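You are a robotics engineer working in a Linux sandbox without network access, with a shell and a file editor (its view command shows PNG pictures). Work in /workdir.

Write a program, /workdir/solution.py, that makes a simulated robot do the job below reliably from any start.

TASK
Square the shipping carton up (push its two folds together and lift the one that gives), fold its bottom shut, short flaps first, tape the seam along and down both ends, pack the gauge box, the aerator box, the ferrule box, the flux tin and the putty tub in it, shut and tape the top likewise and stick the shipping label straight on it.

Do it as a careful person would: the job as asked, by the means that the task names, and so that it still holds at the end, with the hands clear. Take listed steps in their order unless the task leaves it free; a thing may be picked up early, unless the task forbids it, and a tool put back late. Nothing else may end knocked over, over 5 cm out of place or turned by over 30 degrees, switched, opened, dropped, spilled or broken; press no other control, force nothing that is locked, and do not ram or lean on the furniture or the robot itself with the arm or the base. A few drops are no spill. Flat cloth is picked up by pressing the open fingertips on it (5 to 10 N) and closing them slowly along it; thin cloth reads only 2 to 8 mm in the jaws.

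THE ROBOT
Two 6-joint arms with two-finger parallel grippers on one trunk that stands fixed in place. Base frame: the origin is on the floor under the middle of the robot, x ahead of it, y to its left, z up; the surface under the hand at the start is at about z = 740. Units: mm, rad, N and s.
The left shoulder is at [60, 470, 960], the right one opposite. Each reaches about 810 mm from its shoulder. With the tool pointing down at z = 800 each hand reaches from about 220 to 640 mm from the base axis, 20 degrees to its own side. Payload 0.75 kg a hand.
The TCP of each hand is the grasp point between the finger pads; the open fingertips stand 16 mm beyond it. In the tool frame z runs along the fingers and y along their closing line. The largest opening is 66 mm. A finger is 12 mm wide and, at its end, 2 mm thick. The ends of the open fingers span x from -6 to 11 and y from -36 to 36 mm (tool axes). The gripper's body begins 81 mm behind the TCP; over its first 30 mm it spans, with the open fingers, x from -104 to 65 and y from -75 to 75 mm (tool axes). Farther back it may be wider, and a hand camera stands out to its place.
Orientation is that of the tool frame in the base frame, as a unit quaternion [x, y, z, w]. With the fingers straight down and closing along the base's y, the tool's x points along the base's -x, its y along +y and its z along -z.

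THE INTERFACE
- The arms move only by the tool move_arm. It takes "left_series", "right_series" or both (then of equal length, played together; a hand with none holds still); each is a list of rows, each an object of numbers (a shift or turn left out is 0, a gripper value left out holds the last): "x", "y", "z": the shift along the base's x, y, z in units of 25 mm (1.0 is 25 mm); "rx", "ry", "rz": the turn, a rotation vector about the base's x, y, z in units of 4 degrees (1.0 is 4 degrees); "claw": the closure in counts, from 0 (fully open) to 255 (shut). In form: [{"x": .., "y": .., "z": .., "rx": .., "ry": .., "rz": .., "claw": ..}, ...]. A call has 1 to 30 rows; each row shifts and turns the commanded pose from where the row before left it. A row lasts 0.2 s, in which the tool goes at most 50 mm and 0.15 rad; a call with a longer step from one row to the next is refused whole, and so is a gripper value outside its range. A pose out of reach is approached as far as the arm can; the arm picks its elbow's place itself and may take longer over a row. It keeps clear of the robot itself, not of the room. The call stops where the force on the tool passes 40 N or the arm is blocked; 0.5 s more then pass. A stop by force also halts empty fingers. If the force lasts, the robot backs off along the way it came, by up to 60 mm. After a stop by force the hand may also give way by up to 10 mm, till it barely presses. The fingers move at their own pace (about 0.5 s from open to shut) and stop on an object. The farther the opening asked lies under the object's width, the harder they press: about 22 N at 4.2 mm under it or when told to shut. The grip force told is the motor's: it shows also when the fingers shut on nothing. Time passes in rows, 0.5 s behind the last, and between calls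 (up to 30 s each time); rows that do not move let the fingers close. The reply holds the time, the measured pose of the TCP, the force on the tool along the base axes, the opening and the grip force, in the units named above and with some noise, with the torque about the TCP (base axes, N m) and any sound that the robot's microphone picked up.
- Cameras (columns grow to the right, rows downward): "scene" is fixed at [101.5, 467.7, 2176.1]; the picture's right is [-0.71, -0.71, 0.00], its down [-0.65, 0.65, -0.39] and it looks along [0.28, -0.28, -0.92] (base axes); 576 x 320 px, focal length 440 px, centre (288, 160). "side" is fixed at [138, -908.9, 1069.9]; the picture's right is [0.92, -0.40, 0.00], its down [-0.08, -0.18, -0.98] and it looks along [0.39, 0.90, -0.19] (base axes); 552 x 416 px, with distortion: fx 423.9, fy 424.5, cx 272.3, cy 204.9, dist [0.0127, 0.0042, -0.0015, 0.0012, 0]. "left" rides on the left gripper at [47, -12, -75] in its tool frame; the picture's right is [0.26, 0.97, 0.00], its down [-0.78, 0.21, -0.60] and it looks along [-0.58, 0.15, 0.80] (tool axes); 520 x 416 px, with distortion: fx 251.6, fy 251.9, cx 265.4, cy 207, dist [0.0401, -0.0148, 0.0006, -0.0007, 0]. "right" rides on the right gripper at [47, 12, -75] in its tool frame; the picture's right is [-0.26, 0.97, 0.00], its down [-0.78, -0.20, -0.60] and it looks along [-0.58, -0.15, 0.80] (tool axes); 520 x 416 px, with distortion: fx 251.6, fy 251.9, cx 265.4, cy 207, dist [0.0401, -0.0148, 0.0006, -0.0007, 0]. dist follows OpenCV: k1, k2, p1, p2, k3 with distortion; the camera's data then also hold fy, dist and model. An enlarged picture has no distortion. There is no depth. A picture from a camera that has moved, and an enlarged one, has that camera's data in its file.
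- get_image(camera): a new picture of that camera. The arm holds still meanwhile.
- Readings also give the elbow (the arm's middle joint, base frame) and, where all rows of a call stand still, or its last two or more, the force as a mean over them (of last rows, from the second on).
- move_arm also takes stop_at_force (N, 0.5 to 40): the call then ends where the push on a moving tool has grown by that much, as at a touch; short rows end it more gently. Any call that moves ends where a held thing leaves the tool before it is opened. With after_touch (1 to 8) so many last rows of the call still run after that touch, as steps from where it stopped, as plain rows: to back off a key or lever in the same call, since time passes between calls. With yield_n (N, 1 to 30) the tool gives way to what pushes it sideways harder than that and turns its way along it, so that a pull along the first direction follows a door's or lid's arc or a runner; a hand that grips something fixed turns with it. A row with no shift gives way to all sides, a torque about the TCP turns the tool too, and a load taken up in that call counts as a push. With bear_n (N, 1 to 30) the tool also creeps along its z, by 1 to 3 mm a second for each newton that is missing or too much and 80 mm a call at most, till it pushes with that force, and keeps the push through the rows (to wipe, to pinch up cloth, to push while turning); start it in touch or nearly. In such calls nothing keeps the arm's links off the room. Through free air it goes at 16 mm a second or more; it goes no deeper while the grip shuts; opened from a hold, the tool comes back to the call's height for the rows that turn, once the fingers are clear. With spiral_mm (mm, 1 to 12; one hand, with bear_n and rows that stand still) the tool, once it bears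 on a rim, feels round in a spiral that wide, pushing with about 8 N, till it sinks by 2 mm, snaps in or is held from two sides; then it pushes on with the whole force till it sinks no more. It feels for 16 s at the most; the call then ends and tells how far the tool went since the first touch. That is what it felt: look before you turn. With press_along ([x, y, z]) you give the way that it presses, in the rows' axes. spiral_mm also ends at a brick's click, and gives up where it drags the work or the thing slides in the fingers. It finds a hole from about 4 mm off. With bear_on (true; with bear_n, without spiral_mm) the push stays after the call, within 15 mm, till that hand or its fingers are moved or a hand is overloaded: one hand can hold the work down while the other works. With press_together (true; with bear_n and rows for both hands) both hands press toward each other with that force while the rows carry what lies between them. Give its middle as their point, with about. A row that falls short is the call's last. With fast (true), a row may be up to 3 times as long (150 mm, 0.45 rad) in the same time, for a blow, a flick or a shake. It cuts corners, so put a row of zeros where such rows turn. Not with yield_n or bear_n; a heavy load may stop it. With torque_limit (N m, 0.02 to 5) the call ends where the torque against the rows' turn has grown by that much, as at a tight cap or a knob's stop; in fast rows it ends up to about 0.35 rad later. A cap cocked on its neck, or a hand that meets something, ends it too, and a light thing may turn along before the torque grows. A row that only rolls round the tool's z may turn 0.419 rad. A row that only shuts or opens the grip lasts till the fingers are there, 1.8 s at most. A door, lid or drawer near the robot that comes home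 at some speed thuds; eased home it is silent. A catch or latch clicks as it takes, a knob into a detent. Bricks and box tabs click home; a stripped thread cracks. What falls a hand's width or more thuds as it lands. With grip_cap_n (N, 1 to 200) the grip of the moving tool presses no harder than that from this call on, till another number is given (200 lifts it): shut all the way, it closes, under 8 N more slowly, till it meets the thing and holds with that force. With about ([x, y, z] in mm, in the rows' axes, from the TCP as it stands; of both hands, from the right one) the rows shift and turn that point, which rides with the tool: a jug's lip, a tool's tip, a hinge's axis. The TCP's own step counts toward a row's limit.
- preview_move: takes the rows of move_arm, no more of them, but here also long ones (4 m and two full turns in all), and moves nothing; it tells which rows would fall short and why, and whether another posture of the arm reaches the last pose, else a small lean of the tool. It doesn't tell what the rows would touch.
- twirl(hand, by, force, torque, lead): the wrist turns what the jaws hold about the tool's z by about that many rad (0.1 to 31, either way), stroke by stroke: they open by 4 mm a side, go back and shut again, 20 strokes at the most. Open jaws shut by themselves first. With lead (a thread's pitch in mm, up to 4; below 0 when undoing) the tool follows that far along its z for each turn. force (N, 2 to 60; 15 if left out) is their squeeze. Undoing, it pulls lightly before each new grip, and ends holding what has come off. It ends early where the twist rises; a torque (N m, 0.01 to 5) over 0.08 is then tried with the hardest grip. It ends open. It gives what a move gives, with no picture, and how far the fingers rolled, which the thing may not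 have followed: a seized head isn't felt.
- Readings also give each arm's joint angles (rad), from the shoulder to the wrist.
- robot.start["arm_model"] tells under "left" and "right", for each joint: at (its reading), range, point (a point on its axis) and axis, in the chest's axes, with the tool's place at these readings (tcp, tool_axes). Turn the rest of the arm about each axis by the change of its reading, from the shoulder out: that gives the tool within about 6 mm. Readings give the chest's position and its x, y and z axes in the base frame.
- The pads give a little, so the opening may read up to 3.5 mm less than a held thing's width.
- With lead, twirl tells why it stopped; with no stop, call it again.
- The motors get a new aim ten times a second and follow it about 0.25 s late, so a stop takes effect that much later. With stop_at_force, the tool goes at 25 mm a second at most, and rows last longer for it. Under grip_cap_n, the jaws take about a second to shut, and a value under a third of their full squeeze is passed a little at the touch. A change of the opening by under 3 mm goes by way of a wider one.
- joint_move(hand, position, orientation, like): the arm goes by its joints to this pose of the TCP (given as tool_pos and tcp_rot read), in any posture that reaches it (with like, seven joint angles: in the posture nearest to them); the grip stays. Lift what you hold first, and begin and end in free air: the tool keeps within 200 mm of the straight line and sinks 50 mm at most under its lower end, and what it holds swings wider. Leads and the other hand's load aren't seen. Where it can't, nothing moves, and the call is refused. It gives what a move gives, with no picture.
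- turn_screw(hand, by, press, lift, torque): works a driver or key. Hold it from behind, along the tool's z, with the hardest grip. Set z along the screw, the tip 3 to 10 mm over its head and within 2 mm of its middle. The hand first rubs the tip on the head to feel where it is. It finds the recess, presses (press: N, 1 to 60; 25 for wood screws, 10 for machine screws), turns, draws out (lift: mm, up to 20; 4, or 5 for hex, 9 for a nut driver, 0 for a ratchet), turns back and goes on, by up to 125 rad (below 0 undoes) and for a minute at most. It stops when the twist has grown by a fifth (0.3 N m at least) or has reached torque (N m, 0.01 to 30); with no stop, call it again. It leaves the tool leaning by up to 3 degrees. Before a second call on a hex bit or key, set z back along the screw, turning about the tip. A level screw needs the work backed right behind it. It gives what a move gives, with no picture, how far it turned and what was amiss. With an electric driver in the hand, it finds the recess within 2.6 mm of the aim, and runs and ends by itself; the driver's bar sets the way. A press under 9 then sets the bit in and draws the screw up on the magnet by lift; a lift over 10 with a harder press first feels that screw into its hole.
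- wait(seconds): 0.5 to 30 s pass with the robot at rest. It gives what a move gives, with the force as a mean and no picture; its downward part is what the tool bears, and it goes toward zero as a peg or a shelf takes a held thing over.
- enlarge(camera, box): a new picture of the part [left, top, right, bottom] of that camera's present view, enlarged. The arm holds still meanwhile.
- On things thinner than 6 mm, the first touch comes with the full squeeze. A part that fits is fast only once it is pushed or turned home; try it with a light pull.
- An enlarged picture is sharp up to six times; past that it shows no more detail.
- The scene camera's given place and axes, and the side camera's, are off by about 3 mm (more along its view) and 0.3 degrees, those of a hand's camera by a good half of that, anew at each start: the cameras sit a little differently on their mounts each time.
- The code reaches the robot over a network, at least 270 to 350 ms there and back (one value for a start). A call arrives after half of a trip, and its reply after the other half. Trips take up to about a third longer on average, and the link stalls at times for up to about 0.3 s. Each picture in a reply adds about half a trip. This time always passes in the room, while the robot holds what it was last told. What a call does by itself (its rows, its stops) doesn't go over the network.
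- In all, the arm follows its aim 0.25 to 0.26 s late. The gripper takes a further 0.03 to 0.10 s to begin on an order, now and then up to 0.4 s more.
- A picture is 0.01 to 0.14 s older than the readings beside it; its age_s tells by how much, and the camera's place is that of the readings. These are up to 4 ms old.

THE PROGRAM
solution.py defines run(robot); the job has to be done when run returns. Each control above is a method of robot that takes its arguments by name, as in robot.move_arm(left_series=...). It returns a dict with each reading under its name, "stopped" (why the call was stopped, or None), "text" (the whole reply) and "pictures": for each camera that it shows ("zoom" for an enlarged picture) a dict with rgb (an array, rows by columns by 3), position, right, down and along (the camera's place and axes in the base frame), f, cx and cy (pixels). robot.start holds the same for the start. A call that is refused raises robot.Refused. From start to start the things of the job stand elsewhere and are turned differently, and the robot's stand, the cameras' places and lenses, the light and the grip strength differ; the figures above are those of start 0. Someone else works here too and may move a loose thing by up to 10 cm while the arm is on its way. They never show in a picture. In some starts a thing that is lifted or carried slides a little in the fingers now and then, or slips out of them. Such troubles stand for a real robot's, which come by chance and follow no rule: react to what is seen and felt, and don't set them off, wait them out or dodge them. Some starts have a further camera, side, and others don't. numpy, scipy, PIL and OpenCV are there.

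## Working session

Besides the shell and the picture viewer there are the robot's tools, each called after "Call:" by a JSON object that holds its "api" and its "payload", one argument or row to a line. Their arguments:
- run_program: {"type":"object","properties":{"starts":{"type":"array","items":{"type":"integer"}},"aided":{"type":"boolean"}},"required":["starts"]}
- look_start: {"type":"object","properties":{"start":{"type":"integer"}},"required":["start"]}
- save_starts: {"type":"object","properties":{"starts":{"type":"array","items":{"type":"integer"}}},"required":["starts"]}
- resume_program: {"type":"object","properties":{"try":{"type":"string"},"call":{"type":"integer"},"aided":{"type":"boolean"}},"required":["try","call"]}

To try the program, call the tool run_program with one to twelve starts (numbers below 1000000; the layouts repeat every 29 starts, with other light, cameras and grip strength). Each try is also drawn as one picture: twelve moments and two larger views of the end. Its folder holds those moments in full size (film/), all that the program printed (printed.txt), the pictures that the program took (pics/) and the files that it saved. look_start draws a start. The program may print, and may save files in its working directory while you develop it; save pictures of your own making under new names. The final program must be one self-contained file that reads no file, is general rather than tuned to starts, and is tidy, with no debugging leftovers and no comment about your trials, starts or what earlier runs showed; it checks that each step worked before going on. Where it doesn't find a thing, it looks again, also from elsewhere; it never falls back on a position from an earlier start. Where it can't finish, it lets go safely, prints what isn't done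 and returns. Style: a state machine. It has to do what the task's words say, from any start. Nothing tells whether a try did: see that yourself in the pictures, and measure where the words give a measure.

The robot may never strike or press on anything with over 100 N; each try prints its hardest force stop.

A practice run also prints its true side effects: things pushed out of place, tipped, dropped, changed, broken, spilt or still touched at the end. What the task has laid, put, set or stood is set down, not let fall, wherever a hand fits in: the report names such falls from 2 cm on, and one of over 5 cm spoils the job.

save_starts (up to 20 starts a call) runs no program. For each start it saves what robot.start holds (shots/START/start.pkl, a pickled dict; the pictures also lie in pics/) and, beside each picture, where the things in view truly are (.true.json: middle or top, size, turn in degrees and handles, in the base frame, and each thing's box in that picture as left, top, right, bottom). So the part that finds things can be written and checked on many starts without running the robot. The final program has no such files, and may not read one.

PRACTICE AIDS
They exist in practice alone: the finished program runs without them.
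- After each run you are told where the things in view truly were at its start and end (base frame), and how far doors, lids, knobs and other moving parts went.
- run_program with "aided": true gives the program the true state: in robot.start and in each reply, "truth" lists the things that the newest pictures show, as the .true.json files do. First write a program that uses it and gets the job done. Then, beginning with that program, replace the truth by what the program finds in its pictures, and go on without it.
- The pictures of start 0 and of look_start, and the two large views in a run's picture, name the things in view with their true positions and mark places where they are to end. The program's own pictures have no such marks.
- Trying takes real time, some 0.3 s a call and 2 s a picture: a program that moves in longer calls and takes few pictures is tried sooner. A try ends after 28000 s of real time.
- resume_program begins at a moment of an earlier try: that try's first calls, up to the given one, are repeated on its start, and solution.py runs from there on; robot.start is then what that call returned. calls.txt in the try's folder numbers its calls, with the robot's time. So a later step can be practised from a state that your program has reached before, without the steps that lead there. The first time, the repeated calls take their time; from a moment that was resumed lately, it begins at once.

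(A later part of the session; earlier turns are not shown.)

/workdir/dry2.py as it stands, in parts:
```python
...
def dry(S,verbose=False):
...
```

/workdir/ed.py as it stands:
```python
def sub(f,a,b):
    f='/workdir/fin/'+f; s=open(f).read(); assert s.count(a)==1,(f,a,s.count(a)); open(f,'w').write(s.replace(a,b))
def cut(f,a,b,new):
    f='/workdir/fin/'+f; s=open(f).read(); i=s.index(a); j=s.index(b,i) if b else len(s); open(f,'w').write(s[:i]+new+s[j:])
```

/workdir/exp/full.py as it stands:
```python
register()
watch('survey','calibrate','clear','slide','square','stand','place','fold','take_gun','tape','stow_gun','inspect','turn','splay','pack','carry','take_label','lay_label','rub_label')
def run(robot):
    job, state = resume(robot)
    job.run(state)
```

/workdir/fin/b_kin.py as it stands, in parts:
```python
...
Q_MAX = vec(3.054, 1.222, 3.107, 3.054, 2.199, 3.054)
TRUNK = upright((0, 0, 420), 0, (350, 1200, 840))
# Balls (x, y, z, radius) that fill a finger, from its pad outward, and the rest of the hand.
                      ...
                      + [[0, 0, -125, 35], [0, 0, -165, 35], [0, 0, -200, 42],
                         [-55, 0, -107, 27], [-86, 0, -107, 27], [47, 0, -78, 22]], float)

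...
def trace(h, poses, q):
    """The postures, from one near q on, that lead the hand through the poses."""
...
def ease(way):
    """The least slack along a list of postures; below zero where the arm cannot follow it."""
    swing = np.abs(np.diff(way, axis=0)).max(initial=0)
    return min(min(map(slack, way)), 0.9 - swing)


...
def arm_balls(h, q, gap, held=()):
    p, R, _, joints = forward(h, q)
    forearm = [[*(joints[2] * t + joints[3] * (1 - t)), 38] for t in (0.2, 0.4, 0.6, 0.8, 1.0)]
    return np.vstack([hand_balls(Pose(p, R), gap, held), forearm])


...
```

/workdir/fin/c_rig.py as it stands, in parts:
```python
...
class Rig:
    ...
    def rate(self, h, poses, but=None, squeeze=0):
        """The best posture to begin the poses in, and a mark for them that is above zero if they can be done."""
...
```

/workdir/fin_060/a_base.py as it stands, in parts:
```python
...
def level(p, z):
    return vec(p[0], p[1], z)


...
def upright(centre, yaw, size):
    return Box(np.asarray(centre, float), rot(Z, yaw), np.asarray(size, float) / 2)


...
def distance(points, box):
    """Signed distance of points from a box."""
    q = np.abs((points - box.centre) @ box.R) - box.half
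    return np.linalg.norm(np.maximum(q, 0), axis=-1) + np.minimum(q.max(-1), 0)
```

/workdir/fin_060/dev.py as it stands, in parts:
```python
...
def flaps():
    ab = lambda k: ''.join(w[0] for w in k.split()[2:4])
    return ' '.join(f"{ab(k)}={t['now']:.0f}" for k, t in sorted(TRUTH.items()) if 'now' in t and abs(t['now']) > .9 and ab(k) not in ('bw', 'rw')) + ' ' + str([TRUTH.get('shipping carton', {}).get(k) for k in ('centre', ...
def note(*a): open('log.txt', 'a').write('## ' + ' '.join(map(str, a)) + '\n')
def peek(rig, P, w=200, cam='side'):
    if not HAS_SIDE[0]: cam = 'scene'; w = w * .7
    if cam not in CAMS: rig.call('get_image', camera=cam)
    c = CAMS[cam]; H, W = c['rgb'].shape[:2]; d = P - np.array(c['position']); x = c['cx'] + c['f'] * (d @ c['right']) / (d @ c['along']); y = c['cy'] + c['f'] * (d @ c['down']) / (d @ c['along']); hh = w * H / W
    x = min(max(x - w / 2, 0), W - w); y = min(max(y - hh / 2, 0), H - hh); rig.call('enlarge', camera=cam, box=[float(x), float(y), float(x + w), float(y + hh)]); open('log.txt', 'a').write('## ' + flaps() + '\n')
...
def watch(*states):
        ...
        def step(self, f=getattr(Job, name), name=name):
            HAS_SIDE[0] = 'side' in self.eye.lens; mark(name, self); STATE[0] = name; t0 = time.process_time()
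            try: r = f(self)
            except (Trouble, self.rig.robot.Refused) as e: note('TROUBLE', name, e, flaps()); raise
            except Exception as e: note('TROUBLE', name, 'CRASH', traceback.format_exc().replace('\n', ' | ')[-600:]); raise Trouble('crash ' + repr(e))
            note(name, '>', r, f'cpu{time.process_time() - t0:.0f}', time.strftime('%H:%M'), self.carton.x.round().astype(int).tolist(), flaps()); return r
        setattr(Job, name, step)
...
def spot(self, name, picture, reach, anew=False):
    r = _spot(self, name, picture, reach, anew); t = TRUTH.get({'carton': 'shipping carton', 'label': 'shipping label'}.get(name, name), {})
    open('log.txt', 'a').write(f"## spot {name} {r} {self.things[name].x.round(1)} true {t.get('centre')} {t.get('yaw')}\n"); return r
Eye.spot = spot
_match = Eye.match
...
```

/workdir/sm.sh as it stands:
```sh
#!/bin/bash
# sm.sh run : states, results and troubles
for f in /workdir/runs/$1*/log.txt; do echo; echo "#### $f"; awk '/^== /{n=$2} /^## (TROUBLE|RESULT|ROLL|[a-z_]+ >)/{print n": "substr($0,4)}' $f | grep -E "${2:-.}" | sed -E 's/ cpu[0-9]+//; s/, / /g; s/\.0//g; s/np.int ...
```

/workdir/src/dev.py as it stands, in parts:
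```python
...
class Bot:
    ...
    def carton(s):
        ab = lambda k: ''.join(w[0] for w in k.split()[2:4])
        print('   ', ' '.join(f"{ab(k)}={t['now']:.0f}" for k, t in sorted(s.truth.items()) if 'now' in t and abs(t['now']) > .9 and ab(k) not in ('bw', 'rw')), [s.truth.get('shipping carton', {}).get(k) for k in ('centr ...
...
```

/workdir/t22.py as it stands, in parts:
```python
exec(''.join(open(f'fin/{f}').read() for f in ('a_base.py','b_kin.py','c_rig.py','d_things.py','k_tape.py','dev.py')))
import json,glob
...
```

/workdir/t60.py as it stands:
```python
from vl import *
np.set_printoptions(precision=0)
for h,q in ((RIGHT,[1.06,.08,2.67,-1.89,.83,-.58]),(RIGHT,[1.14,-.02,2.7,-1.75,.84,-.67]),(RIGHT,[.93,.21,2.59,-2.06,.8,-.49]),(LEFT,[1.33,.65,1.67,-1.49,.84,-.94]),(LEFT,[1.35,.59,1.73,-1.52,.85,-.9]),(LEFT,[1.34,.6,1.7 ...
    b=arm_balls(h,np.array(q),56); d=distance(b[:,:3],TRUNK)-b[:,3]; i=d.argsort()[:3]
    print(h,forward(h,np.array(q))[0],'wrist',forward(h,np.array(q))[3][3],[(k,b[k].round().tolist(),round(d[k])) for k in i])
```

```bash
cd /workdir; cat > t62.py <<'E'
import sys; sys.argv=['x']
import dry2
from dry2 import *
np.set_printoptions(precision=2)
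_e=Rig.enter
def enter(self,h,*plans,but=None,bias=0.0):
    i=_e(self,h,*plans,but=but,bias=bias)
    if len(plans) in (14,18):
        old=upright((0,0,410),0,(310,1200,820))
        for k,p in enumerate(plans):
            m,q=self.rate(h,p,but); w=trace(h,p,q); b=np.stack([arm_balls(h,x,56) for x in w]); d=distance(b[...,:3],old)-b[...,3]; j=np.unravel_index(d.argmin(),d.shape)
            if ease(w)>-.3: print(h,len(plans),k,'*'*(k==i),f'mark {m:.2f} ease {ease(w):.2f} oldtrunk {d.min():.0f} ball {j[1]} at {b[j].round()}')
    return i
Rig.enter=enter
dry(6)
E
python3 t62.py | grep -v JUMP | head -50
```

```text
left 14 2  mark -0.37 ease 0.21 oldtrunk 3 ball 21 at [168. 194. 841.  22.]
left 14 4  mark -0.49 ease 0.14 oldtrunk -7 ball 21 at [145. 199. 835.  22.]
left 14 8  mark -0.16 ease 0.29 oldtrunk 13 ball 21 at [167. 193. 853.  22.]
left 14 10  mark 0.09 ease 0.37 oldtrunk 33 ball 21 at [188. 188. 864.  22.]
left 14 11  mark -0.61 ease 0.37 oldtrunk -11 ball 20 at [163. 195. 834.  27.]
left 14 12 * mark 0.15 ease 0.15 oldtrunk 50 ball 21 at [208. 184. 869.  22.]
left 14 13  mark -0.17 ease 0.15 oldtrunk 11 ball 20 at [162. 194. 858.  27.]
right 14 0  mark -0.46 ease -0.28 oldtrunk -24 ball 21 at [ 148. -107.  818.   22.]
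right 14 1  mark -0.45 ease -0.28 oldtrunk -66 ball 20 at [ 116. -112.  781.   27.]
right 14 2  mark -0.42 ease 0.28 oldtrunk 0 ball 21 at [ 168. -104.  838.   22.]
right 14 6  mark -0.38 ease -0.23 oldtrunk -26 ball 21 at [ 151. -106.  805.   22.]
right 14 7  mark -0.36 ease -0.23 oldtrunk -59 ball 20 at [ 123. -110.  765.   27.]
right 14 8  mark -0.21 ease 0.35 oldtrunk 10 ball 21 at [ 167. -105.  850.   22.]
right 14 10  mark 0.05 ease 0.27 oldtrunk 31 ball 21 at [ 188. -101.  862.   22.]
right 14 11  mark -0.67 ease 0.27 oldtrunk -13 ball 20 at [ 164. -111.  830.   27.]
right 14 12 * mark 0.08 ease 0.08 oldtrunk 48 ball 21 at [208. -97. 866.  22.]
right 14 13  mark -0.23 ease 0.08 oldtrunk 8 ball 20 at [ 162. -113.  854.   27.]
left 18 0 * mark 0.30 ease 0.36 oldtrunk 183 ball 0 at [261. -19. 977.   6.]
left 18 1  mark 0.27 ease 0.36 oldtrunk 185 ball 3 at [263. -15. 978.   6.]
left 18 2  mark 0.07 ease 0.07 oldtrunk 184 ball 0 at [261. -17. 977.   6.]
left 18 3  mark 0.06 ease 0.07 oldtrunk 186 ball 3 at [263. -13. 979.   6.]
left 18 4  mark 0.29 ease 0.56 oldtrunk 183 ball 0 at [260. -21. 977.   6.]
left 18 5  mark 0.26 ease 0.56 oldtrunk 184 ball 3 at [262. -16. 977.   6.]
left 18 6  mark -0.17 ease -0.17 oldtrunk 190 ball 0 at [266. -18. 981.   6.]
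left 18 7  mark -0.19 ease -0.17 oldtrunk 192 ball 3 at [268. -14. 982.   6.]
left 18 8  mark -0.17 ease -0.17 oldtrunk 182 ball 0 at [261.  -0. 975.   6.]
left 18 9  mark -0.19 ease -0.17 oldtrunk 185 ball 3 at [264.   4. 977.   6.]
left 18 10  mark 0.18 ease 0.19 oldtrunk 192 ball 0 at [267. -24. 984.   6.]
left 18 11  mark 0.16 ease 0.19 oldtrunk 194 ball 3 at [269. -20. 984.   6.]
left 18 12  mark 0.30 ease 0.58 oldtrunk 176 ball 0 at [256. -17. 972.   6.]
left 18 13  mark 0.27 ease 0.58 oldtrunk 178 ball 3 at [258. -12. 972.   6.]
left 18 14  mark 0.29 ease 0.37 oldtrunk 177 ball 0 at [257. -15. 972.   6.]
left 18 15  mark 0.26 ease 0.37 oldtrunk 179 ball 3 at [259. -11. 973.   6.]
left 18 16  mark 0.29 ease 0.66 oldtrunk 176 ball 0 at [255. -18. 972.   6.]
left 18 17  mark 0.27 ease 0.59 oldtrunk 177 ball 3 at [258. -14. 972.   6.]
right 18 0  mark 0.00 ease 0.00 oldtrunk 262 ball 3 at [ 378. -182.  969.    6.]
right 18 2 * mark 0.30 ease 0.43 oldtrunk 247 ball 21 at [ 309. -163. 1041.   22.]
right 18 4  mark -0.18 ease -0.17 oldtrunk 261 ball 3 at [ 376. -182.  969.    6.]
right 18 5  mark -0.32 ease -0.20 oldtrunk 264 ball 26 at [ 305. -333. 1082.   38.]
right 18 6  mark 0.29 ease 0.31 oldtrunk 263 ball 21 at [ 320. -155. 1053.   22.]
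right 18 7  mark -0.40 ease -0.25 oldtrunk 255 ball 20 at [ 276. -155. 1075.   27.]
right 18 8  mark 0.30 ease 0.60 oldtrunk 248 ball 21 at [ 309. -154. 1042.   22.]
right 18 10  mark -0.18 ease -0.17 oldtrunk 263 ball 3 at [ 376. -181.  973.    6.]
right 18 11  mark -0.27 ease -0.17 oldtrunk 264 ball 26 at [ 293. -319. 1089.   38.]
right 18 12  mark -0.18 ease -0.17 oldtrunk 261 ball 3 at [ 378. -182.  967.    6.]
right 18 13  mark -0.27 ease -0.17 oldtrunk 252 ball 20 at [ 276. -177. 1071.   27.]
right 18 14  mark 0.28 ease 0.29 oldtrunk 246 ball 21 at [ 308. -169. 1039.   22.]
right 18 16  mark -0.18 ease -0.17 oldtrunk 260 ball 3 at [ 376. -182.  967.    6.]
right 18 17  mark -0.39 ease -0.24 oldtrunk 262 ball 26 at [ 313. -342. 1075.   38.]
6 t1194 fe[351, 419] site[405, 50, -90] | stand(liml=-0.07 limr=-0.16) place(liml=-0.01 limr=-0.13) take_gun(r:gun=3)
```

```bash
cd /workdir; cat > e_6.py <<'E'
from ed import *
sub('b_kin.py', "upright((0, 0, 420), 0, (350, 1200, 840))", "upright((0, 0, 412), 0, (318, 1200, 824))")
sub('b_kin.py', "[-86, 0, -107, 27]", "[-90, 0, -107, 40]")
E
python3 e_6.py; python3 t60.py | cut -c1-130;  (python3 dry2.py 0 1 2 3 4 5 6 7 8 9 10 11 12 13 14 > dryA.txt 2>&1 & python3 dry2.py 15 16 17 18 19 20 21 22 23 24 25 26 27 28 > dryB.txt 2>&1; wait); grep -hv JUMP dryA.txt dryB.txt | sed 's/ take_gun(r:gun=3)//' | cut -c1-300
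```

```text
right [ 325. -283.  870.] wrist [ 157. -297.  977.] [(np.int64(20), [188.0, -307.0, 852.0, 40.0], 1), (np.int64(19), [206.0, -300.
right [ 306. -285.  885.] wrist [ 138. -300.  992.] [(np.int64(20), [169.0, -308.0, 867.0, 40.0], 4), (np.int64(19), [187.0, -302.
right [ 360. -280.  850.] wrist [ 193. -292.  958.] [(np.int64(20), [223.0, -302.0, 833.0, 40.0], 24), (np.int64(19), [241.0, -296
left [332. -18. 859.] wrist [167.  34. 958.] [(np.int64(20), [199.0, 18.0, 834.0, 40.0], 2), (np.int64(19), [217.0, 15.0, 864.0, 2
left [322. -12. 876.] wrist [156.  44. 972.] [(np.int64(20), [190.0, 25.0, 848.0, 40.0], -1), (np.int64(19), [206.0, 22.0, 879.0, 
left [326. -11. 873.] wrist [161.  41. 972.] [(np.int64(20), [194.0, 25.0, 848.0, 40.0], 2), (np.int64(19), [211.0, 22.0, 878.0, 2
0 t1200 pu[340, 398] fe[476, 470] site[480, 20, -97] | fold(arms=3) fold2(arms=3)
1 t1270 pu[340, 327] ae[412, 327] fe[484, 327] fl[340, 327] site[480, -40, -90] | fold(arms=3) fold2(arms=3)
2 t1223 ga[580, 354] pu[580, 258] fe[340, 354] negrslide site[480, -40, -97] | slide(limr=-0.01) fold(arms=3) take_gun(r:gun=3 r:label=-17) fold2(arms=3) take_label(r:gun=-10)
3 t1180 ga[305, 344] fe[377, 332] site[452, 60, -105] | fold(arms=3) fold2(arms=3)
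4 t1244 ga[468, 418] ae[460, 322] fe[532, 298] site[480, 20, -90] | fold(arms=3) fold2(arms=3)
5 t1292 ae[339, 378] fe[339, 306] pu[523, 378] ga[603, 378] site[480, 20, -90] | fold(arms=3) fold2(arms=3)
6 t1196 fe[351, 419] site[405, 50, -90] | fold(arms=3) fold2(arms=3)
7 t1213 fe[401, 315] ae[329, 483] neglclear site[480, 50, -90] | square(liml=-0.03) stand(liml=-0.01) fold(arms=3) fold2(arms=3)
8 t1248 ga[340, 409] fe[340, 313] fl[412, 301] pu[508, 409] site[480, 20, -90] | fold(arms=3) fold2(arms=3)
9 t1235 fe[580, 339] ga[588, 255] fl[436, 291] site[480, -40, -90] | fold(arms=3) fold2(arms=3)
10 t1228 fe[399, 301] ae[551, 385] pu[543, 301] site[480, 20, -90] | fold(arms=3) fold2(arms=3)
11 t1233 ga[520, 366] pu[600, 366] fl[568, 282] site[480, 20, -90] | fold(arms=3) fold2(arms=3)
12 t1245 ga[428, 372] pu[580, 372] fe[564, 288] site[480, -40, -90] negrtake_label | fold(arms=3) fold2(arms=3)
13 t1231 ga[325, 462] fe[325, 366] pu[485, 354] site[480, -40, -97] | fold(arms=3) fold2(arms=3)
14 t1284 fl[340, 387] ae[340, 303] ga[420, 387] fe[412, 291] site[435, -40, -97] | fold(arms=3) fold2(arms=3)
15 t1184 pu[423, 397] fe[415, 313] site[488, -7, -87] negrtake_label | square(r:gun=2) fold(arms=3) fold2(arms=3)
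16 t1233 fl[340, 488] fe[340, 404] pu[412, 440] site[480, -40, -97] | fold(arms=3) fold2(arms=3)
17 t1176 fe[383, 397] site[450, 80, -97] | square(r:gun=1) fold(arms=3) fold2(arms=3)
18 t1187 ga[340, 294] fl[476, 378] site[480, -40, -97] | fold(arms=3) fold2(arms=3)
19 t1250 ga[428, 296] pu[388, 380] fe[588, 380] site[480, -40, -90] | fold(arms=3) fold2(arms=3)
20 t1227 ga[395, 388] pu[387, 292] fe[579, 388] site[480, 20, -90] | fold(arms=3) fold2(arms=3)
21 t1210 ga[300, 392] pu[300, 296] site[480, 20, -90] negrtake_label | fold(arms=3) fold2(arms=3)
22 t1245 ga[318, 332] fl[398, 332] pu[502, 464] site[480, 20, -90] | fold(arms=3) fold2(arms=3)
23 t1248 ga[393, 331] pu[473, 343] fe[321, 319] site[450, 20, -97] | square(liml=-0.01) fold(arms=3) fold2(arms=3)
24 t1289 ga[338, 303] fl[418, 303] pu[498, 303] ae[338, 303] site[435, -40, -90] negrtake_label | fold(arms=3) fold2(arms=3)
25 t1241 ga[314, 439] fe[314, 343] site[480, 20, -90] | fold(arms=3) fold2(arms=3)
26 t1202 ga[291, 432] pu[379, 432] site[443, 22, -84] | square(liml=-0.14) stand(liml=-0.11) fold(arms=3) fold2(arms=3)
27 t1244 ae[340, 527] ga[340, 431] fe[340, 335] site[480, 50, -97] | fold(arms=3) fold2(arms=3)
28 t1193 fl[282, 514] site[435, 50, -97] negrtake_label | fold(arms=3) fold2(arms=3)
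```

```bash
cd /workdir; python3 - <<'E'
from ed import *
sub('dev.py', "note('TROUBLE', name, e, flaps()); raise\n", "note('TROUBLE', name, e, flaps()); peek(self.rig, level(self.carton.x, 830), 330); raise\n")
sub('dev.py', """true {t.get('centre')} {t.get('yaw')}\\n")""", """true {t.get('centre')} {t.get('yaw')} {flaps().split('[')[0] if name == 'carton' else ''}\\n")""")
sub('dev.py', "f'cpu{time.process_time() - t0:.0f}',", "f'cpu{time.process_time() - t0:.0f}m{__import__(\"resource\").getrusage(0).ru_maxrss >> 10}',")
E
sed -i 's/s\/ cpu\[0-9\]+\/\//s\/ cpu[0-9m]+\/\//' sm.sh; cat sm.sh | tail -1 | cut -c150-330; ./mk2.sh exp/full.py
```

```text
rep -E "${2:-.}" | sed -E 's/ cpu[0-9m]+//; s/, / /g; s/\.0//g; s/np.int64//g; s/np.float64//g; s/array//g; s/\. / /g; s/ +/ /g' | cut -c1-${3:-190}; done
```

Call:
{"api": "run_program", "payload": {
  "starts": [30,31,32,33,7,8,9,10,11,12,13,14],
  "aided": true
}}

```text
start 30: the program ran to its end; ended at 1837 s after 774 calls; force stops 1, the hardest at 40 N; side effects: none; picture: runs/061_start30/film.png
truly, at the start (base frame, mm): shipping carton middle [436.0, -150.0, 742.0], turned -62.0 degrees; gauge box middle [580.0, 297.0, 758.0], turned -95.0 degrees; shipping carton inside top [397.0, -171.0, 828.0], turned -62.0 degrees; aerator box middle [397.0, 50.0, 755.0], turned -95.0 degrees; ferrule box middle [575.0, 39.0, 754.0], turned 124.0 degrees; flux tin middle [665.0, 182.0, 752.0], turned 111.0 degrees; putty tub middle [486.0, 147.0, 759.0], turned 10.0 degrees; shipping label middle [740.0, -405.0, 815.0], turned -86.0 degrees; shipping carton left bottom flap middle [340.0, -161.0, 749.0], turned to 0.0 degrees (shut 90.0, open 0.0); shipping carton front bottom flap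 middle [353.0, -194.0, 742.0], turned to 0.0 degrees (shut 90.0, open 0.0); shipping carton left wall middle [420.0, -119.0, 749.0], turned to 2.0 degrees (shut 90.0, open 0.0); shipping carton left top flap middle [499.0, -77.0, 749.0], turned to 0.0 degrees (shut 90.0, open 0.0); shipping carton front top flap middle [519.0, -106.0, 742.0], turned to 0.0 degrees (shut 90.0, open 0.0); shipping carton back bottom flap middle [432.0, -344.0, 752.0], turned to 0.0 degrees (shut 90.0, open 0.0); shipping carton back wall middle [515.0, -300.0, 752.0], turned to 178.0 degrees (shut 90.0, open 0.0); shipping carton right bottom flap middle [452.0, -373.0, 745.0], turned to -0.0 degrees (shut 90.0, open 0.0)
truly, at the end (base frame, mm): shipping carton middle [356.0, -171.0, 792.0], turned 152.0 degrees; gauge box middle [376.0, -43.0, 765.0], turned -118.0 degrees; shipping carton inside top [396.0, -94.0, 748.0], turned 152.0 degrees; aerator box middle [438.0, -71.0, 761.0], turned 63.0 degrees; ferrule box middle [403.0, -134.0, 760.0], turned 64.0 degrees; flux tin middle [374.0, -47.0, 795.0], turned 112.0 degrees; putty tub middle [339.0, -114.0, 766.0], turned -168.0 degrees; shipping label middle [378.0, -128.0, 845.0], turned -117.0 degrees; shipping carton front top flap middle [376.0, -133.0, 843.0], turned to 90.2 degrees (shut 90.0, open 0.0); shipping carton right top flap middle [325.0, -55.0, 839.0], turned to 89.9 degrees (shut 90.0, open 0.0); shipping carton left top flap middle [462.0, -131.0, 838.0], turned to 92.0 degrees (shut 90.0, open 0.0); shipping carton front bottom flap middle [376.0, -133.0, 742.0], turned to 90.0 degrees (shut 90.0, open 0.0); red tape gun middle [499.0, -538.0, 769.0], turned 10.0 degrees; shipping carton right wall middle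 [286.0, -36.0, 792.0], turned to 87.8 degrees (shut 90.0, open 0.0); shipping carton back top flap middle [411.0, -53.0, 843.0], turned to 90.1 degrees (shut 90.0, open 0.0); shipping carton left wall middle [501.0, -150.0, 792.0], turned to 87.8 degrees (shut 90.0, open 0.0)
truly, parts that move: shipping carton left bottom flap turns from 90 (shut) to 0 (open) degrees: 0 at the start, -17.8 to 156 on the way, 89.7 at the end; shipping carton front bottom flap turns from 90 (shut) to 0 (open) degrees: 0 at the start, -1.4 to 90.4 on the way, 90 at the end; shipping carton left wall turns from 90 (shut) to 0 (open) degrees: 2 at the start, 2 to 94.2 on the way, 87.8 at the end; shipping carton left top flap turns from 90 (shut) to 0 (open) degrees: 0 at the start, -0.3 to 158.4 on the way, 92 at the end; shipping carton front top flap turns from 90 (shut) to 0 (open) degrees: 0 at the start, -104.3 to 90.4 on the way, 90.2 at the end; shipping carton back bottom flap turns from 90 (shut) to 0 (open) degrees: 0 at the start, -1.8 to 90.5 on the way, 90 at the end; shipping carton back wall turns from 90 (shut) to 0 (open) degrees: 178 at the start, 45 to 178 on the way, 92.2 at the end; shipping carton right bottom flap turns from 90 (shut) to 0 (open) degrees: -0 at the start, -13.3 to 161.4 on the way, 89.7 at the end
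square: a move was cut short: stopped in row 6 (left hand): the force on the tool passed its limit at 40 N (the readings

start 31: the program ran to its end; ended at 691 s after 271 calls; force stops 0; side effects: none; picture: runs/061_start31/film.png
truly, at the start (base frame, mm): gauge box middle [388.0, 146.0, 758.0], turned 128.0 degrees; shipping carton inside top [392.0, -131.0, 828.0], turned -66.0 degrees; aerator box middle [390.0, 324.0, 755.0], turned 160.0 degrees; ferrule box middle [617.0, 135.0, 754.0], turned -163.0 degrees; flux tin middle [497.0, 314.0, 752.0], turned -87.0 degrees; putty tub middle [528.0, 186.0, 759.0], turned -20.0 degrees; shipping label middle [685.0, -446.0, 815.0], turned -101.0 degrees; shipping carton left bottom flap middle [336.0, -117.0, 749.0], turned to 0.0 degrees (shut 90.0, open 0.0); shipping carton front bottom flap middle [347.0, -151.0, 742.0], turned to 0.0 degrees (shut 90.0, open 0.0); shipping carton left wall middle [418.0, -80.0, 749.0], turned to 2.0 degrees (shut 90.0, open 0.0); shipping carton back bottom flap middle [417.0, -306.0, 752.0], turned to 0.0 degrees (shut 90.0, open 0.0); shipping carton back wall middle [502.0, -267.0, 752.0], turned to 178.0 degrees (shut 90.0, open 0.0); shipping carton left top flap middle [500.0, -43.0, 749.0], turned to 0.0 degrees (shut 90.0, open 0.0); shipping carton right bottom flap middle [435.0, -336.0, 745.0], turned to -0.0 degrees (shut 90.0, open 0.0); shipping carton front top flap middle [518.0, -73.0, 742.0], turned to 0.0 degrees (shut 90.0, open 0.0); shipping carton right wall middle [517.0, -299.0, 745.0], turned to 2.0 degrees (shut 90.0, open 0.0)
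truly, at the end (base frame, mm): shipping carton middle [509.0, 21.0, 759.0], turned -81.0 degrees; gauge box middle [583.0, 357.0, 758.0], turned 90.0 degrees; shipping carton inside top [467.0, 2.0, 845.0], turned -81.0 degrees; aerator box middle [390.0, 324.0, 755.0], turned 160.0 degrees; ferrule box middle [618.0, 135.0, 754.0], turned -163.0 degrees; flux tin middle [492.0, 268.0, 752.0], turned -89.0 degrees; putty tub middle [573.0, 263.0, 759.0], turned 71.0 degrees; shipping label middle [685.0, -446.0, 815.0], turned -101.0 degrees; red tape gun middle [444.0, -541.0, 769.0], turned 10.0 degrees; shipping carton back bottom flap middle [441.0, -149.0, 828.0], turned to 0.1 degrees (shut 90.0, open 0.0); shipping carton right bottom flap middle [451.0, -189.0, 775.0], turned to 1.1 degrees (shut 90.0, open 0.0); shipping carton left bottom flap middle [414.0, 47.0, 812.0], turned to 0.0 degrees (shut 90.0, open 0.0)
truly, parts that move: shipping carton left bottom flap turns from 90 (shut) to 0 (open) degrees: 0 at the start, 0 to 0 on the way, 0 at the end; shipping carton front bottom flap turns from 90 (shut) to 0 (open) degrees: 0 at the start, 0 to 1.3 on the way, 1.3 at the end; shipping carton left wall turns from 90 (shut) to 0 (open) degrees: 2 at the start, 2 to 89 on the way, 30.7 at the end; shipping carton back bottom flap turns from 90 (shut) to 0 (open) degrees: 0 at the start, 0 to 0.1 on the way, 0.1 at the end; shipping carton back wall turns from 90 (shut) to 0 (open) degrees: 178 at the start, 91 to 178 on the way, 149.3 at the end; shipping carton left top flap turns from 90 (shut) to 0 (open) degrees: 0 at the start, -0.2 to 0.1 on the way, -0.2 at the end; shipping carton right bottom flap turns from 90 (shut) to 0 (open) degrees: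 -0 at the start, -0 to 1.9 on the way, 1.1 at the end; shipping carton front top flap turns from 90 (shut) to 0 (open) degrees: 0 at the start, 0 to 1.2 on the way, 1.1 at the end
square: the right arm has no good way to do the next move
Not done: squaring the carton up
Not done: folding its bottom
Not done: taping its bottom
Not done: packing the five items
Not done: folding its top
Not done: taping its top
Not done: sticking the label on

start 32: the program ran to its end; ended at 392 s after 177 calls; force stops 0; side effects: none; picture: runs/061_start32/film.png
truly, at the start (base frame, mm): shipping carton middle [452.0, 61.0, 742.0], turned -105.0 degrees; gauge box middle [454.0, 269.0, 758.0], turned -134.0 degrees; shipping carton inside top [409.0, 72.0, 828.0], turned -105.0 degrees; aerator box middle [305.0, 434.0, 755.0], turned 174.0 degrees; ferrule box middle [653.0, 153.0, 754.0], turned 52.0 degrees; flux tin middle [407.0, 416.0, 752.0], turned 152.0 degrees; putty tub middle [513.0, 388.0, 759.0], turned 75.0 degrees; shipping label middle [682.0, -294.0, 815.0], turned -99.0 degrees; shipping carton back bottom flap middle [318.0, -80.0, 752.0], turned to 0.0 degrees (shut 90.0, open 0.0); shipping carton right bottom flap middle [313.0, -115.0, 745.0], turned to -0.0 degrees (shut 90.0, open 0.0); shipping carton front bottom flap middle [361.0, 84.0, 742.0], turned to 0.0 degrees (shut 90.0, open 0.0); shipping carton left bottom flap middle [374.0, 117.0, 749.0], turned to 0.0 degrees (shut 90.0, open 0.0); shipping carton back wall middle [409.0, -104.0, 752.0], turned to 178.0 degrees (shut 90.0, open 0.0); shipping carton right wall middle [400.0, -138.0, 745.0], turned to 2.0 degrees (shut 90.0, open 0.0); shipping carton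 left wall middle [461.0, 95.0, 749.0], turned to 2.0 degrees (shut 90.0, open 0.0); shipping carton back top flap middle [500.0, -127.0, 752.0], turned to 0.0 degrees (shut 90.0, open 0.0)
truly, at the end (base frame, mm): shipping carton middle [449.0, 58.0, 742.0], turned -107.0 degrees; gauge box middle [302.0, 348.0, 758.0], turned -90.0 degrees; aerator box middle [305.0, 434.0, 755.0], turned 174.0 degrees; ferrule box middle [375.0, 339.0, 754.0], turned 90.0 degrees; flux tin middle [407.0, 416.0, 752.0], turned 152.0 degrees; putty tub middle [513.0, 388.0, 759.0], turned 75.0 degrees; shipping label middle [682.0, -294.0, 815.0], turned -99.0 degrees; shipping carton left bottom flap middle [399.0, 204.0, 829.0], turned to 0.0 degrees (shut 90.0, open 0.0); red tape gun middle [444.0, -391.0, 769.0], turned 10.0 degrees; shipping carton back bottom flap middle [361.0, 92.0, 915.0], turned to 0.0 degrees (shut 90.0, open 0.0); shipping carton left wall middle [485.0, 178.0, 829.0], turned to 92.5 degrees (shut 90.0, open 0.0); shipping carton back wall middle [451.0, 65.0, 915.0], turned to 87.5 degrees (shut 90.0, open 0.0); shipping carton right bottom flap middle [328.0, -29.0, 828.0], turned to -0.0 degrees (shut 90.0, open 0.0); shipping carton front bottom flap middle [359.0, 85.0, 742.0], turned to 0.7 degrees (shut 90.0, open 0.0); shipping carton right wall middle [414.0, -55.0, 829.0], turned to 92.5 degrees (shut 90.0, open 0.0)
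truly, parts that move: shipping carton back bottom flap turns from 90 (shut) to 0 (open) degrees: 0 at the start, 0 to 0 on the way, 0 at the end; shipping carton right bottom flap turns from 90 (shut) to 0 (open) degrees: -0 at the start, -0 to -0 on the way, -0 at the end; shipping carton front bottom flap turns from 90 (shut) to 0 (open) degrees: 0 at the start, 0 to 0.8 on the way, 0.7 at the end; shipping carton left bottom flap turns from 90 (shut) to 0 (open) degrees: 0 at the start, 0 to 0 on the way, 0 at the end; shipping carton back wall turns from 90 (shut) to 0 (open) degrees: 178 at the start, 45 to 178 on the way, 87.5 at the end; shipping carton right wall turns from 90 (shut) to 0 (open) degrees: 2 at the start, 2 to 135 on the way, 92.5 at the end; shipping carton left wall turns from 90 (shut) to 0 (open) degrees: 2 at the start, 2 to 135 on the way, 92.5 at the end; shipping carton back top flap turns from 90 (shut) to 0 (open) degrees: 0 at the start, 0 to 0 on the way, 0 at the end
stand: the left arm has no good way to do the next move
stand: the left arm has no good way to do the next move
stand: the left arm has no good way to do the next move
stand: the left arm has no good way to do the next move
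stand: the left arm has no good way to do the next move
stand: the left arm has no good way to do the next move
Not done: squaring the carton up
Not done: folding its bottom
Not done: taping its bottom
Not done: packing the five items
Not done: folding its top
Not done: taping its top
Not done: sticking the label on

start 33: the program ran to its end; ended at 2209 s after 907 calls; force stops 0; side effects: none; picture: runs/061_start33/film.png
truly, at the start (base frame, mm): shipping carton middle [445.0, -24.0, 742.0], turned -98.0 degrees; gauge box middle [410.0, 257.0, 758.0], turned -125.0 degrees; shipping carton inside top [401.0, -18.0, 828.0], turned -98.0 degrees; aerator box middle [541.0, 210.0, 755.0], turned 96.0 degrees; ferrule box middle [617.0, 213.0, 754.0], turned -108.0 degrees; flux tin middle [386.0, 354.0, 752.0], turned 176.0 degrees; putty tub middle [562.0, 388.0, 759.0], turned 41.0 degrees; shipping label middle [764.0, -389.0, 815.0], turned -72.0 degrees; shipping carton left bottom flap middle [361.0, 23.0, 749.0], turned to 0.0 degrees (shut 90.0, open 0.0); shipping carton front bottom flap middle [352.0, -11.0, 742.0], turned to 0.0 degrees (shut 90.0, open 0.0); shipping carton back bottom flap middle [329.0, -179.0, 752.0], turned to 0.0 degrees (shut 90.0, open 0.0); shipping carton left wall middle [450.0, 11.0, 749.0], turned to 2.0 degrees (shut 90.0, open 0.0); shipping carton back wall middle [422.0, -192.0, 752.0], turned to 178.0 degrees (shut 90.0, open 0.0); shipping carton left top flap middle [539.0, -2.0, 749.0], turned to 0.0 degrees (shut 90.0, open 0.0); shipping carton front top flap middle [538.0, -37.0, 742.0], turned to 0.0 degrees (shut 90.0, open 0.0); shipping carton back top flap middle [515.0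, -205.0, 752.0], turned to 0.0 degrees (shut 90.0, open 0.0)
truly, at the end (base frame, mm): shipping carton middle [370.0, -173.0, 792.0], turned 152.0 degrees; gauge box middle [390.0, -46.0, 765.0], turned -119.0 degrees; shipping carton inside top [411.0, -97.0, 748.0], turned 152.0 degrees; aerator box middle [453.0, -73.0, 761.0], turned -116.0 degrees; ferrule box middle [413.0, -137.0, 760.0], turned -116.0 degrees; flux tin middle [390.0, -48.0, 795.0], turned -123.0 degrees; putty tub middle [354.0, -113.0, 766.0], turned -108.0 degrees; shipping label middle [390.0, -132.0, 845.0], turned -118.0 degrees; shipping carton front top flap middle [390.0, -135.0, 843.0], turned to 90.2 degrees (shut 90.0, open 0.0); red tape gun middle [496.0, -488.0, 769.0], turned 10.0 degrees; shipping carton right top flap middle [339.0, -58.0, 839.0], turned to 89.9 degrees (shut 90.0, open 0.0); shipping carton front bottom flap middle [390.0, -135.0, 742.0], turned to 90.0 degrees (shut 90.0, open 0.0); shipping carton left top flap middle [477.0, -134.0, 835.0], turned to 95.7 degrees (shut 90.0, open 0.0); shipping carton right wall middle [301.0, -38.0, 792.0], turned to 88.2 degrees (shut 90.0, open 0.0); shipping carton back top flap middle [427.0, -56.0, 843.0], turned to 90.1 degrees (shut 90.0, open 0.0); shipping carton left wall middle [516.0, -153.0, 792.0], turned to 88.2 degrees (shut 90.0, open 0.0)
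truly, parts that move: shipping carton left bottom flap turns from 90 (shut) to 0 (open) degrees: 0 at the start, -17.8 to 152.3 on the way, 89.7 at the end; shipping carton front bottom flap turns from 90 (shut) to 0 (open) degrees: 0 at the start, -1.5 to 90.3 on the way, 90 at the end; shipping carton back bottom flap turns from 90 (shut) to 0 (open) degrees: 0 at the start, -1.9 to 90.3 on the way, 90 at the end; shipping carton left wall turns from 90 (shut) to 0 (open) degrees: 2 at the start, 2 to 135 on the way, 88.2 at the end; shipping carton back wall turns from 90 (shut) to 0 (open) degrees: 178 at the start, 45 to 178 on the way, 91.8 at the end; shipping carton left top flap turns from 90 (shut) to 0 (open) degrees: 0 at the start, 0 to 157.9 on the way, 95.7 at the end; shipping carton front top flap turns from 90 (shut) to 0 (open) degrees: 0 at the start, -103.6 to 90.4 on the way, 90.2 at the end; shipping carton back top flap turns from 90 (shut) to 0 (open) degrees: 0 at the start, -101.2 to 90.3 on the way, 90.1 at the end
Not done: taping its top

start 7: the program ran to its end; ended at 499 s after 239 calls; force stops 0; side effects: none; picture: runs/061_start7/film.png
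truly, at the start (base frame, mm): shipping carton middle [475.0, 35.0, 742.0], turned -90.0 degrees; gauge box middle [387.0, 424.0, 758.0], turned 47.0 degrees; shipping carton inside top [430.0, 35.0, 828.0], turned -90.0 degrees; aerator box middle [664.0, 185.0, 755.0], turned -111.0 degrees; ferrule box middle [496.0, 188.0, 754.0], turned 176.0 degrees; flux tin middle [501.0, 453.0, 752.0], turned 144.0 degrees; putty tub middle [329.0, 314.0, 759.0], turned 79.0 degrees; shipping label middle [695.0, -325.0, 815.0], turned -90.0 degrees; shipping carton back bottom flap middle [381.0, -135.0, 752.0], turned to 0.0 degrees (shut 90.0, open 0.0); shipping carton front bottom flap middle [381.0, 35.0, 742.0], turned to 0.0 degrees (shut 90.0, open 0.0); shipping carton left bottom flap middle [385.0, 70.0, 749.0], turned to 0.0 degrees (shut 90.0, open 0.0); shipping carton back wall middle [475.0, -135.0, 752.0], turned to 178.0 degrees (shut 90.0, open 0.0); shipping carton left wall middle [475.0, 70.0, 749.0], turned to 2.0 degrees (shut 90.0, open 0.0); shipping carton back top flap middle [569.0, -135.0, 752.0], turned to 0.0 degrees (shut 90.0, open 0.0); shipping carton front top flap middle [569.0, 35.0, 742.0], turned to 0.0 degrees (shut 90.0, open 0.0); shipping carton left top flap middle [565.0, 70.0, 749.0], turned to 0.0 degrees (shut 90.0, open 0.0)
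truly, at the end (base frame, mm): shipping carton middle [484.0, 151.0, 742.0], turned -94.0 degrees; gauge box middle [387.0, 424.0, 758.0], turned 47.0 degrees; shipping carton inside top [440.0, 154.0, 828.0], turned -94.0 degrees; aerator box middle [328.0, 481.0, 755.0], turned -90.0 degrees; ferrule box middle [400.0, 317.0, 754.0], turned 90.0 degrees; flux tin middle [501.0, 453.0, 752.0], turned 144.0 degrees; putty tub middle [329.0, 314.0, 759.0], turned 79.0 degrees; shipping label middle [695.0, -325.0, 815.0], turned -90.0 degrees; shipping carton left bottom flap middle [398.0, 202.0, 784.0], turned to 0.3 degrees (shut 90.0, open 0.0); red tape gun middle [494.0, -441.0, 769.0], turned 10.0 degrees; shipping carton front bottom flap middle [391.0, 157.0, 742.0], turned to 0.4 degrees (shut 90.0, open 0.0); shipping carton left wall middle [487.0, 196.0, 784.0], turned to 26.9 degrees (shut 90.0, open 0.0)
truly, parts that move: shipping carton back bottom flap turns from 90 (shut) to 0 (open) degrees: 0 at the start, 0 to 0.1 on the way, 0.1 at the end; shipping carton front bottom flap turns from 90 (shut) to 0 (open) degrees: 0 at the start, 0 to 0.7 on the way, 0.4 at the end; shipping carton left bottom flap turns from 90 (shut) to 0 (open) degrees: 0 at the start, 0 to 0.3 on the way, 0.3 at the end; shipping carton back wall turns from 90 (shut) to 0 (open) degrees: 178 at the start, 94.2 to 178 on the way, 153.1 at the end; shipping carton left wall turns from 90 (shut) to 0 (open) degrees: 2 at the start, 2 to 85.8 on the way, 26.9 at the end; shipping carton back top flap turns from 90 (shut) to 0 (open) degrees: 0 at the start, 0 to 0.2 on the way, 0.2 at the end; shipping carton front top flap turns from 90 (shut) to 0 (open) degrees: 0 at the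 start, 0 to 0.4 on the way, 0.4 at the end; shipping carton left top flap turns from 90 (shut) to 0 (open) degrees: 0 at the start, 0 to 0.3 on the way, 0.3 at the end
clear: the fingers missed the ferrule box
square: a move was cut short: left hand out of reach, approached as far as the arm can: row 1 (row 1: joint 6 at its end
square: the right arm has no good way to do the next move
square: the right arm has no good way to do the next move
square: the right arm has no good way to do the next move
square: the right arm has no good way to do the next move
square: the right arm has no good way to do the next move
square: the right arm has no good way to do the next move
square: the right arm has no good way to do the next move
Not done: squaring the carton up
Not done: folding its bottom
Not done: taping its bottom
Not done: packing the five items
Not done: folding its top
Not done: taping its top
Not done: sticking the label on

start 8: the program ran to its end; ended at 2640 s after 1003 calls; force stops 0; side effects: none; picture: runs/061_start8/film.png
truly, at the start (base frame, mm): shipping carton middle [478.0, -64.0, 742.0], turned -100.0 degrees; gauge box middle [413.0, 167.0, 758.0], turned -170.0 degrees; shipping carton inside top [434.0, -56.0, 828.0], turned -100.0 degrees; aerator box middle [431.0, 379.0, 755.0], turned -165.0 degrees; ferrule box middle [511.0, 271.0, 754.0], turned 96.0 degrees; flux tin middle [609.0, 277.0, 752.0], turned -147.0 degrees; putty tub middle [645.0, 174.0, 759.0], turned 98.0 degrees; shipping label middle [708.0, -382.0, 815.0], turned -86.0 degrees; shipping carton back bottom flap middle [355.0, -214.0, 752.0], turned to 0.0 degrees (shut 90.0, open 0.0); shipping carton back wall middle [447.0, -231.0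, 752.0], turned to 178.0 degrees (shut 90.0, open 0.0); shipping carton right bottom flap middle [352.0, -250.0, 745.0], turned to -0.0 degrees (shut 90.0, open 0.0); shipping carton front bottom flap middle [386.0, -47.0, 742.0], turned to 0.0 degrees (shut 90.0, open 0.0); shipping carton left bottom flap middle [396.0, -13.0, 749.0], turned to 0.0 degrees (shut 90.0, open 0.0); shipping carton left wall middle [484.0, -30.0, 749.0], turned to 2.0 degrees (shut 90.0, open 0.0); shipping carton back top flap middle [539.0, -248.0, 752.0], turned to 0.0 degrees (shut 90.0, open 0.0); shipping carton front top flap middle [570.0, -81.0, 742.0], turned to 0.0 degrees (shut 90.0, open 0.0)
truly, at the end (base frame, mm): shipping carton middle [399.0, -42.0, 792.0], turned -179.0 degrees; gauge box middle [352.0, 75.0, 765.0], turned -89.0 degrees; shipping carton inside top [397.0, 44.0, 748.0], turned -179.0 degrees; aerator box middle [422.0, 83.0, 761.0], turned -89.0 degrees; ferrule box middle [350.0, 410.0, 754.0], turned 90.0 degrees; flux tin middle [609.0, 277.0, 752.0], turned -147.0 degrees; putty tub middle [345.0, 313.0, 759.0], turned -173.0 degrees; shipping label middle [708.0, -382.0, 815.0], turned -86.0 degrees; shipping carton back top flap middle [389.0, 168.0, 865.0], turned to -60.1 degrees (shut 90.0, open 0.0); shipping carton right top flap middle [274.0, 42.0, 882.0], turned to 1.3 degrees (shut 90.0, open 0.0); shipping carton back wall middle [390.0, 131.0, 792.0], turned to 91.9 degrees (shut 90.0, open 0.0); red tape gun middle [494.0, -480.0, 769.0], turned 17.0 degrees; shipping carton front top flap middle [400.0, -80.0, 865.0], turned to -59.3 degrees (shut 90.0, open 0.0); shipping carton right wall middle [273.0, 42.0, 792.0], turned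 to 88.1 degrees (shut 90.0, open 0.0); shipping carton back bottom flap middle [391.0, 88.0, 742.0], turned to 90.1 degrees (shut 90.0, open 0.0)
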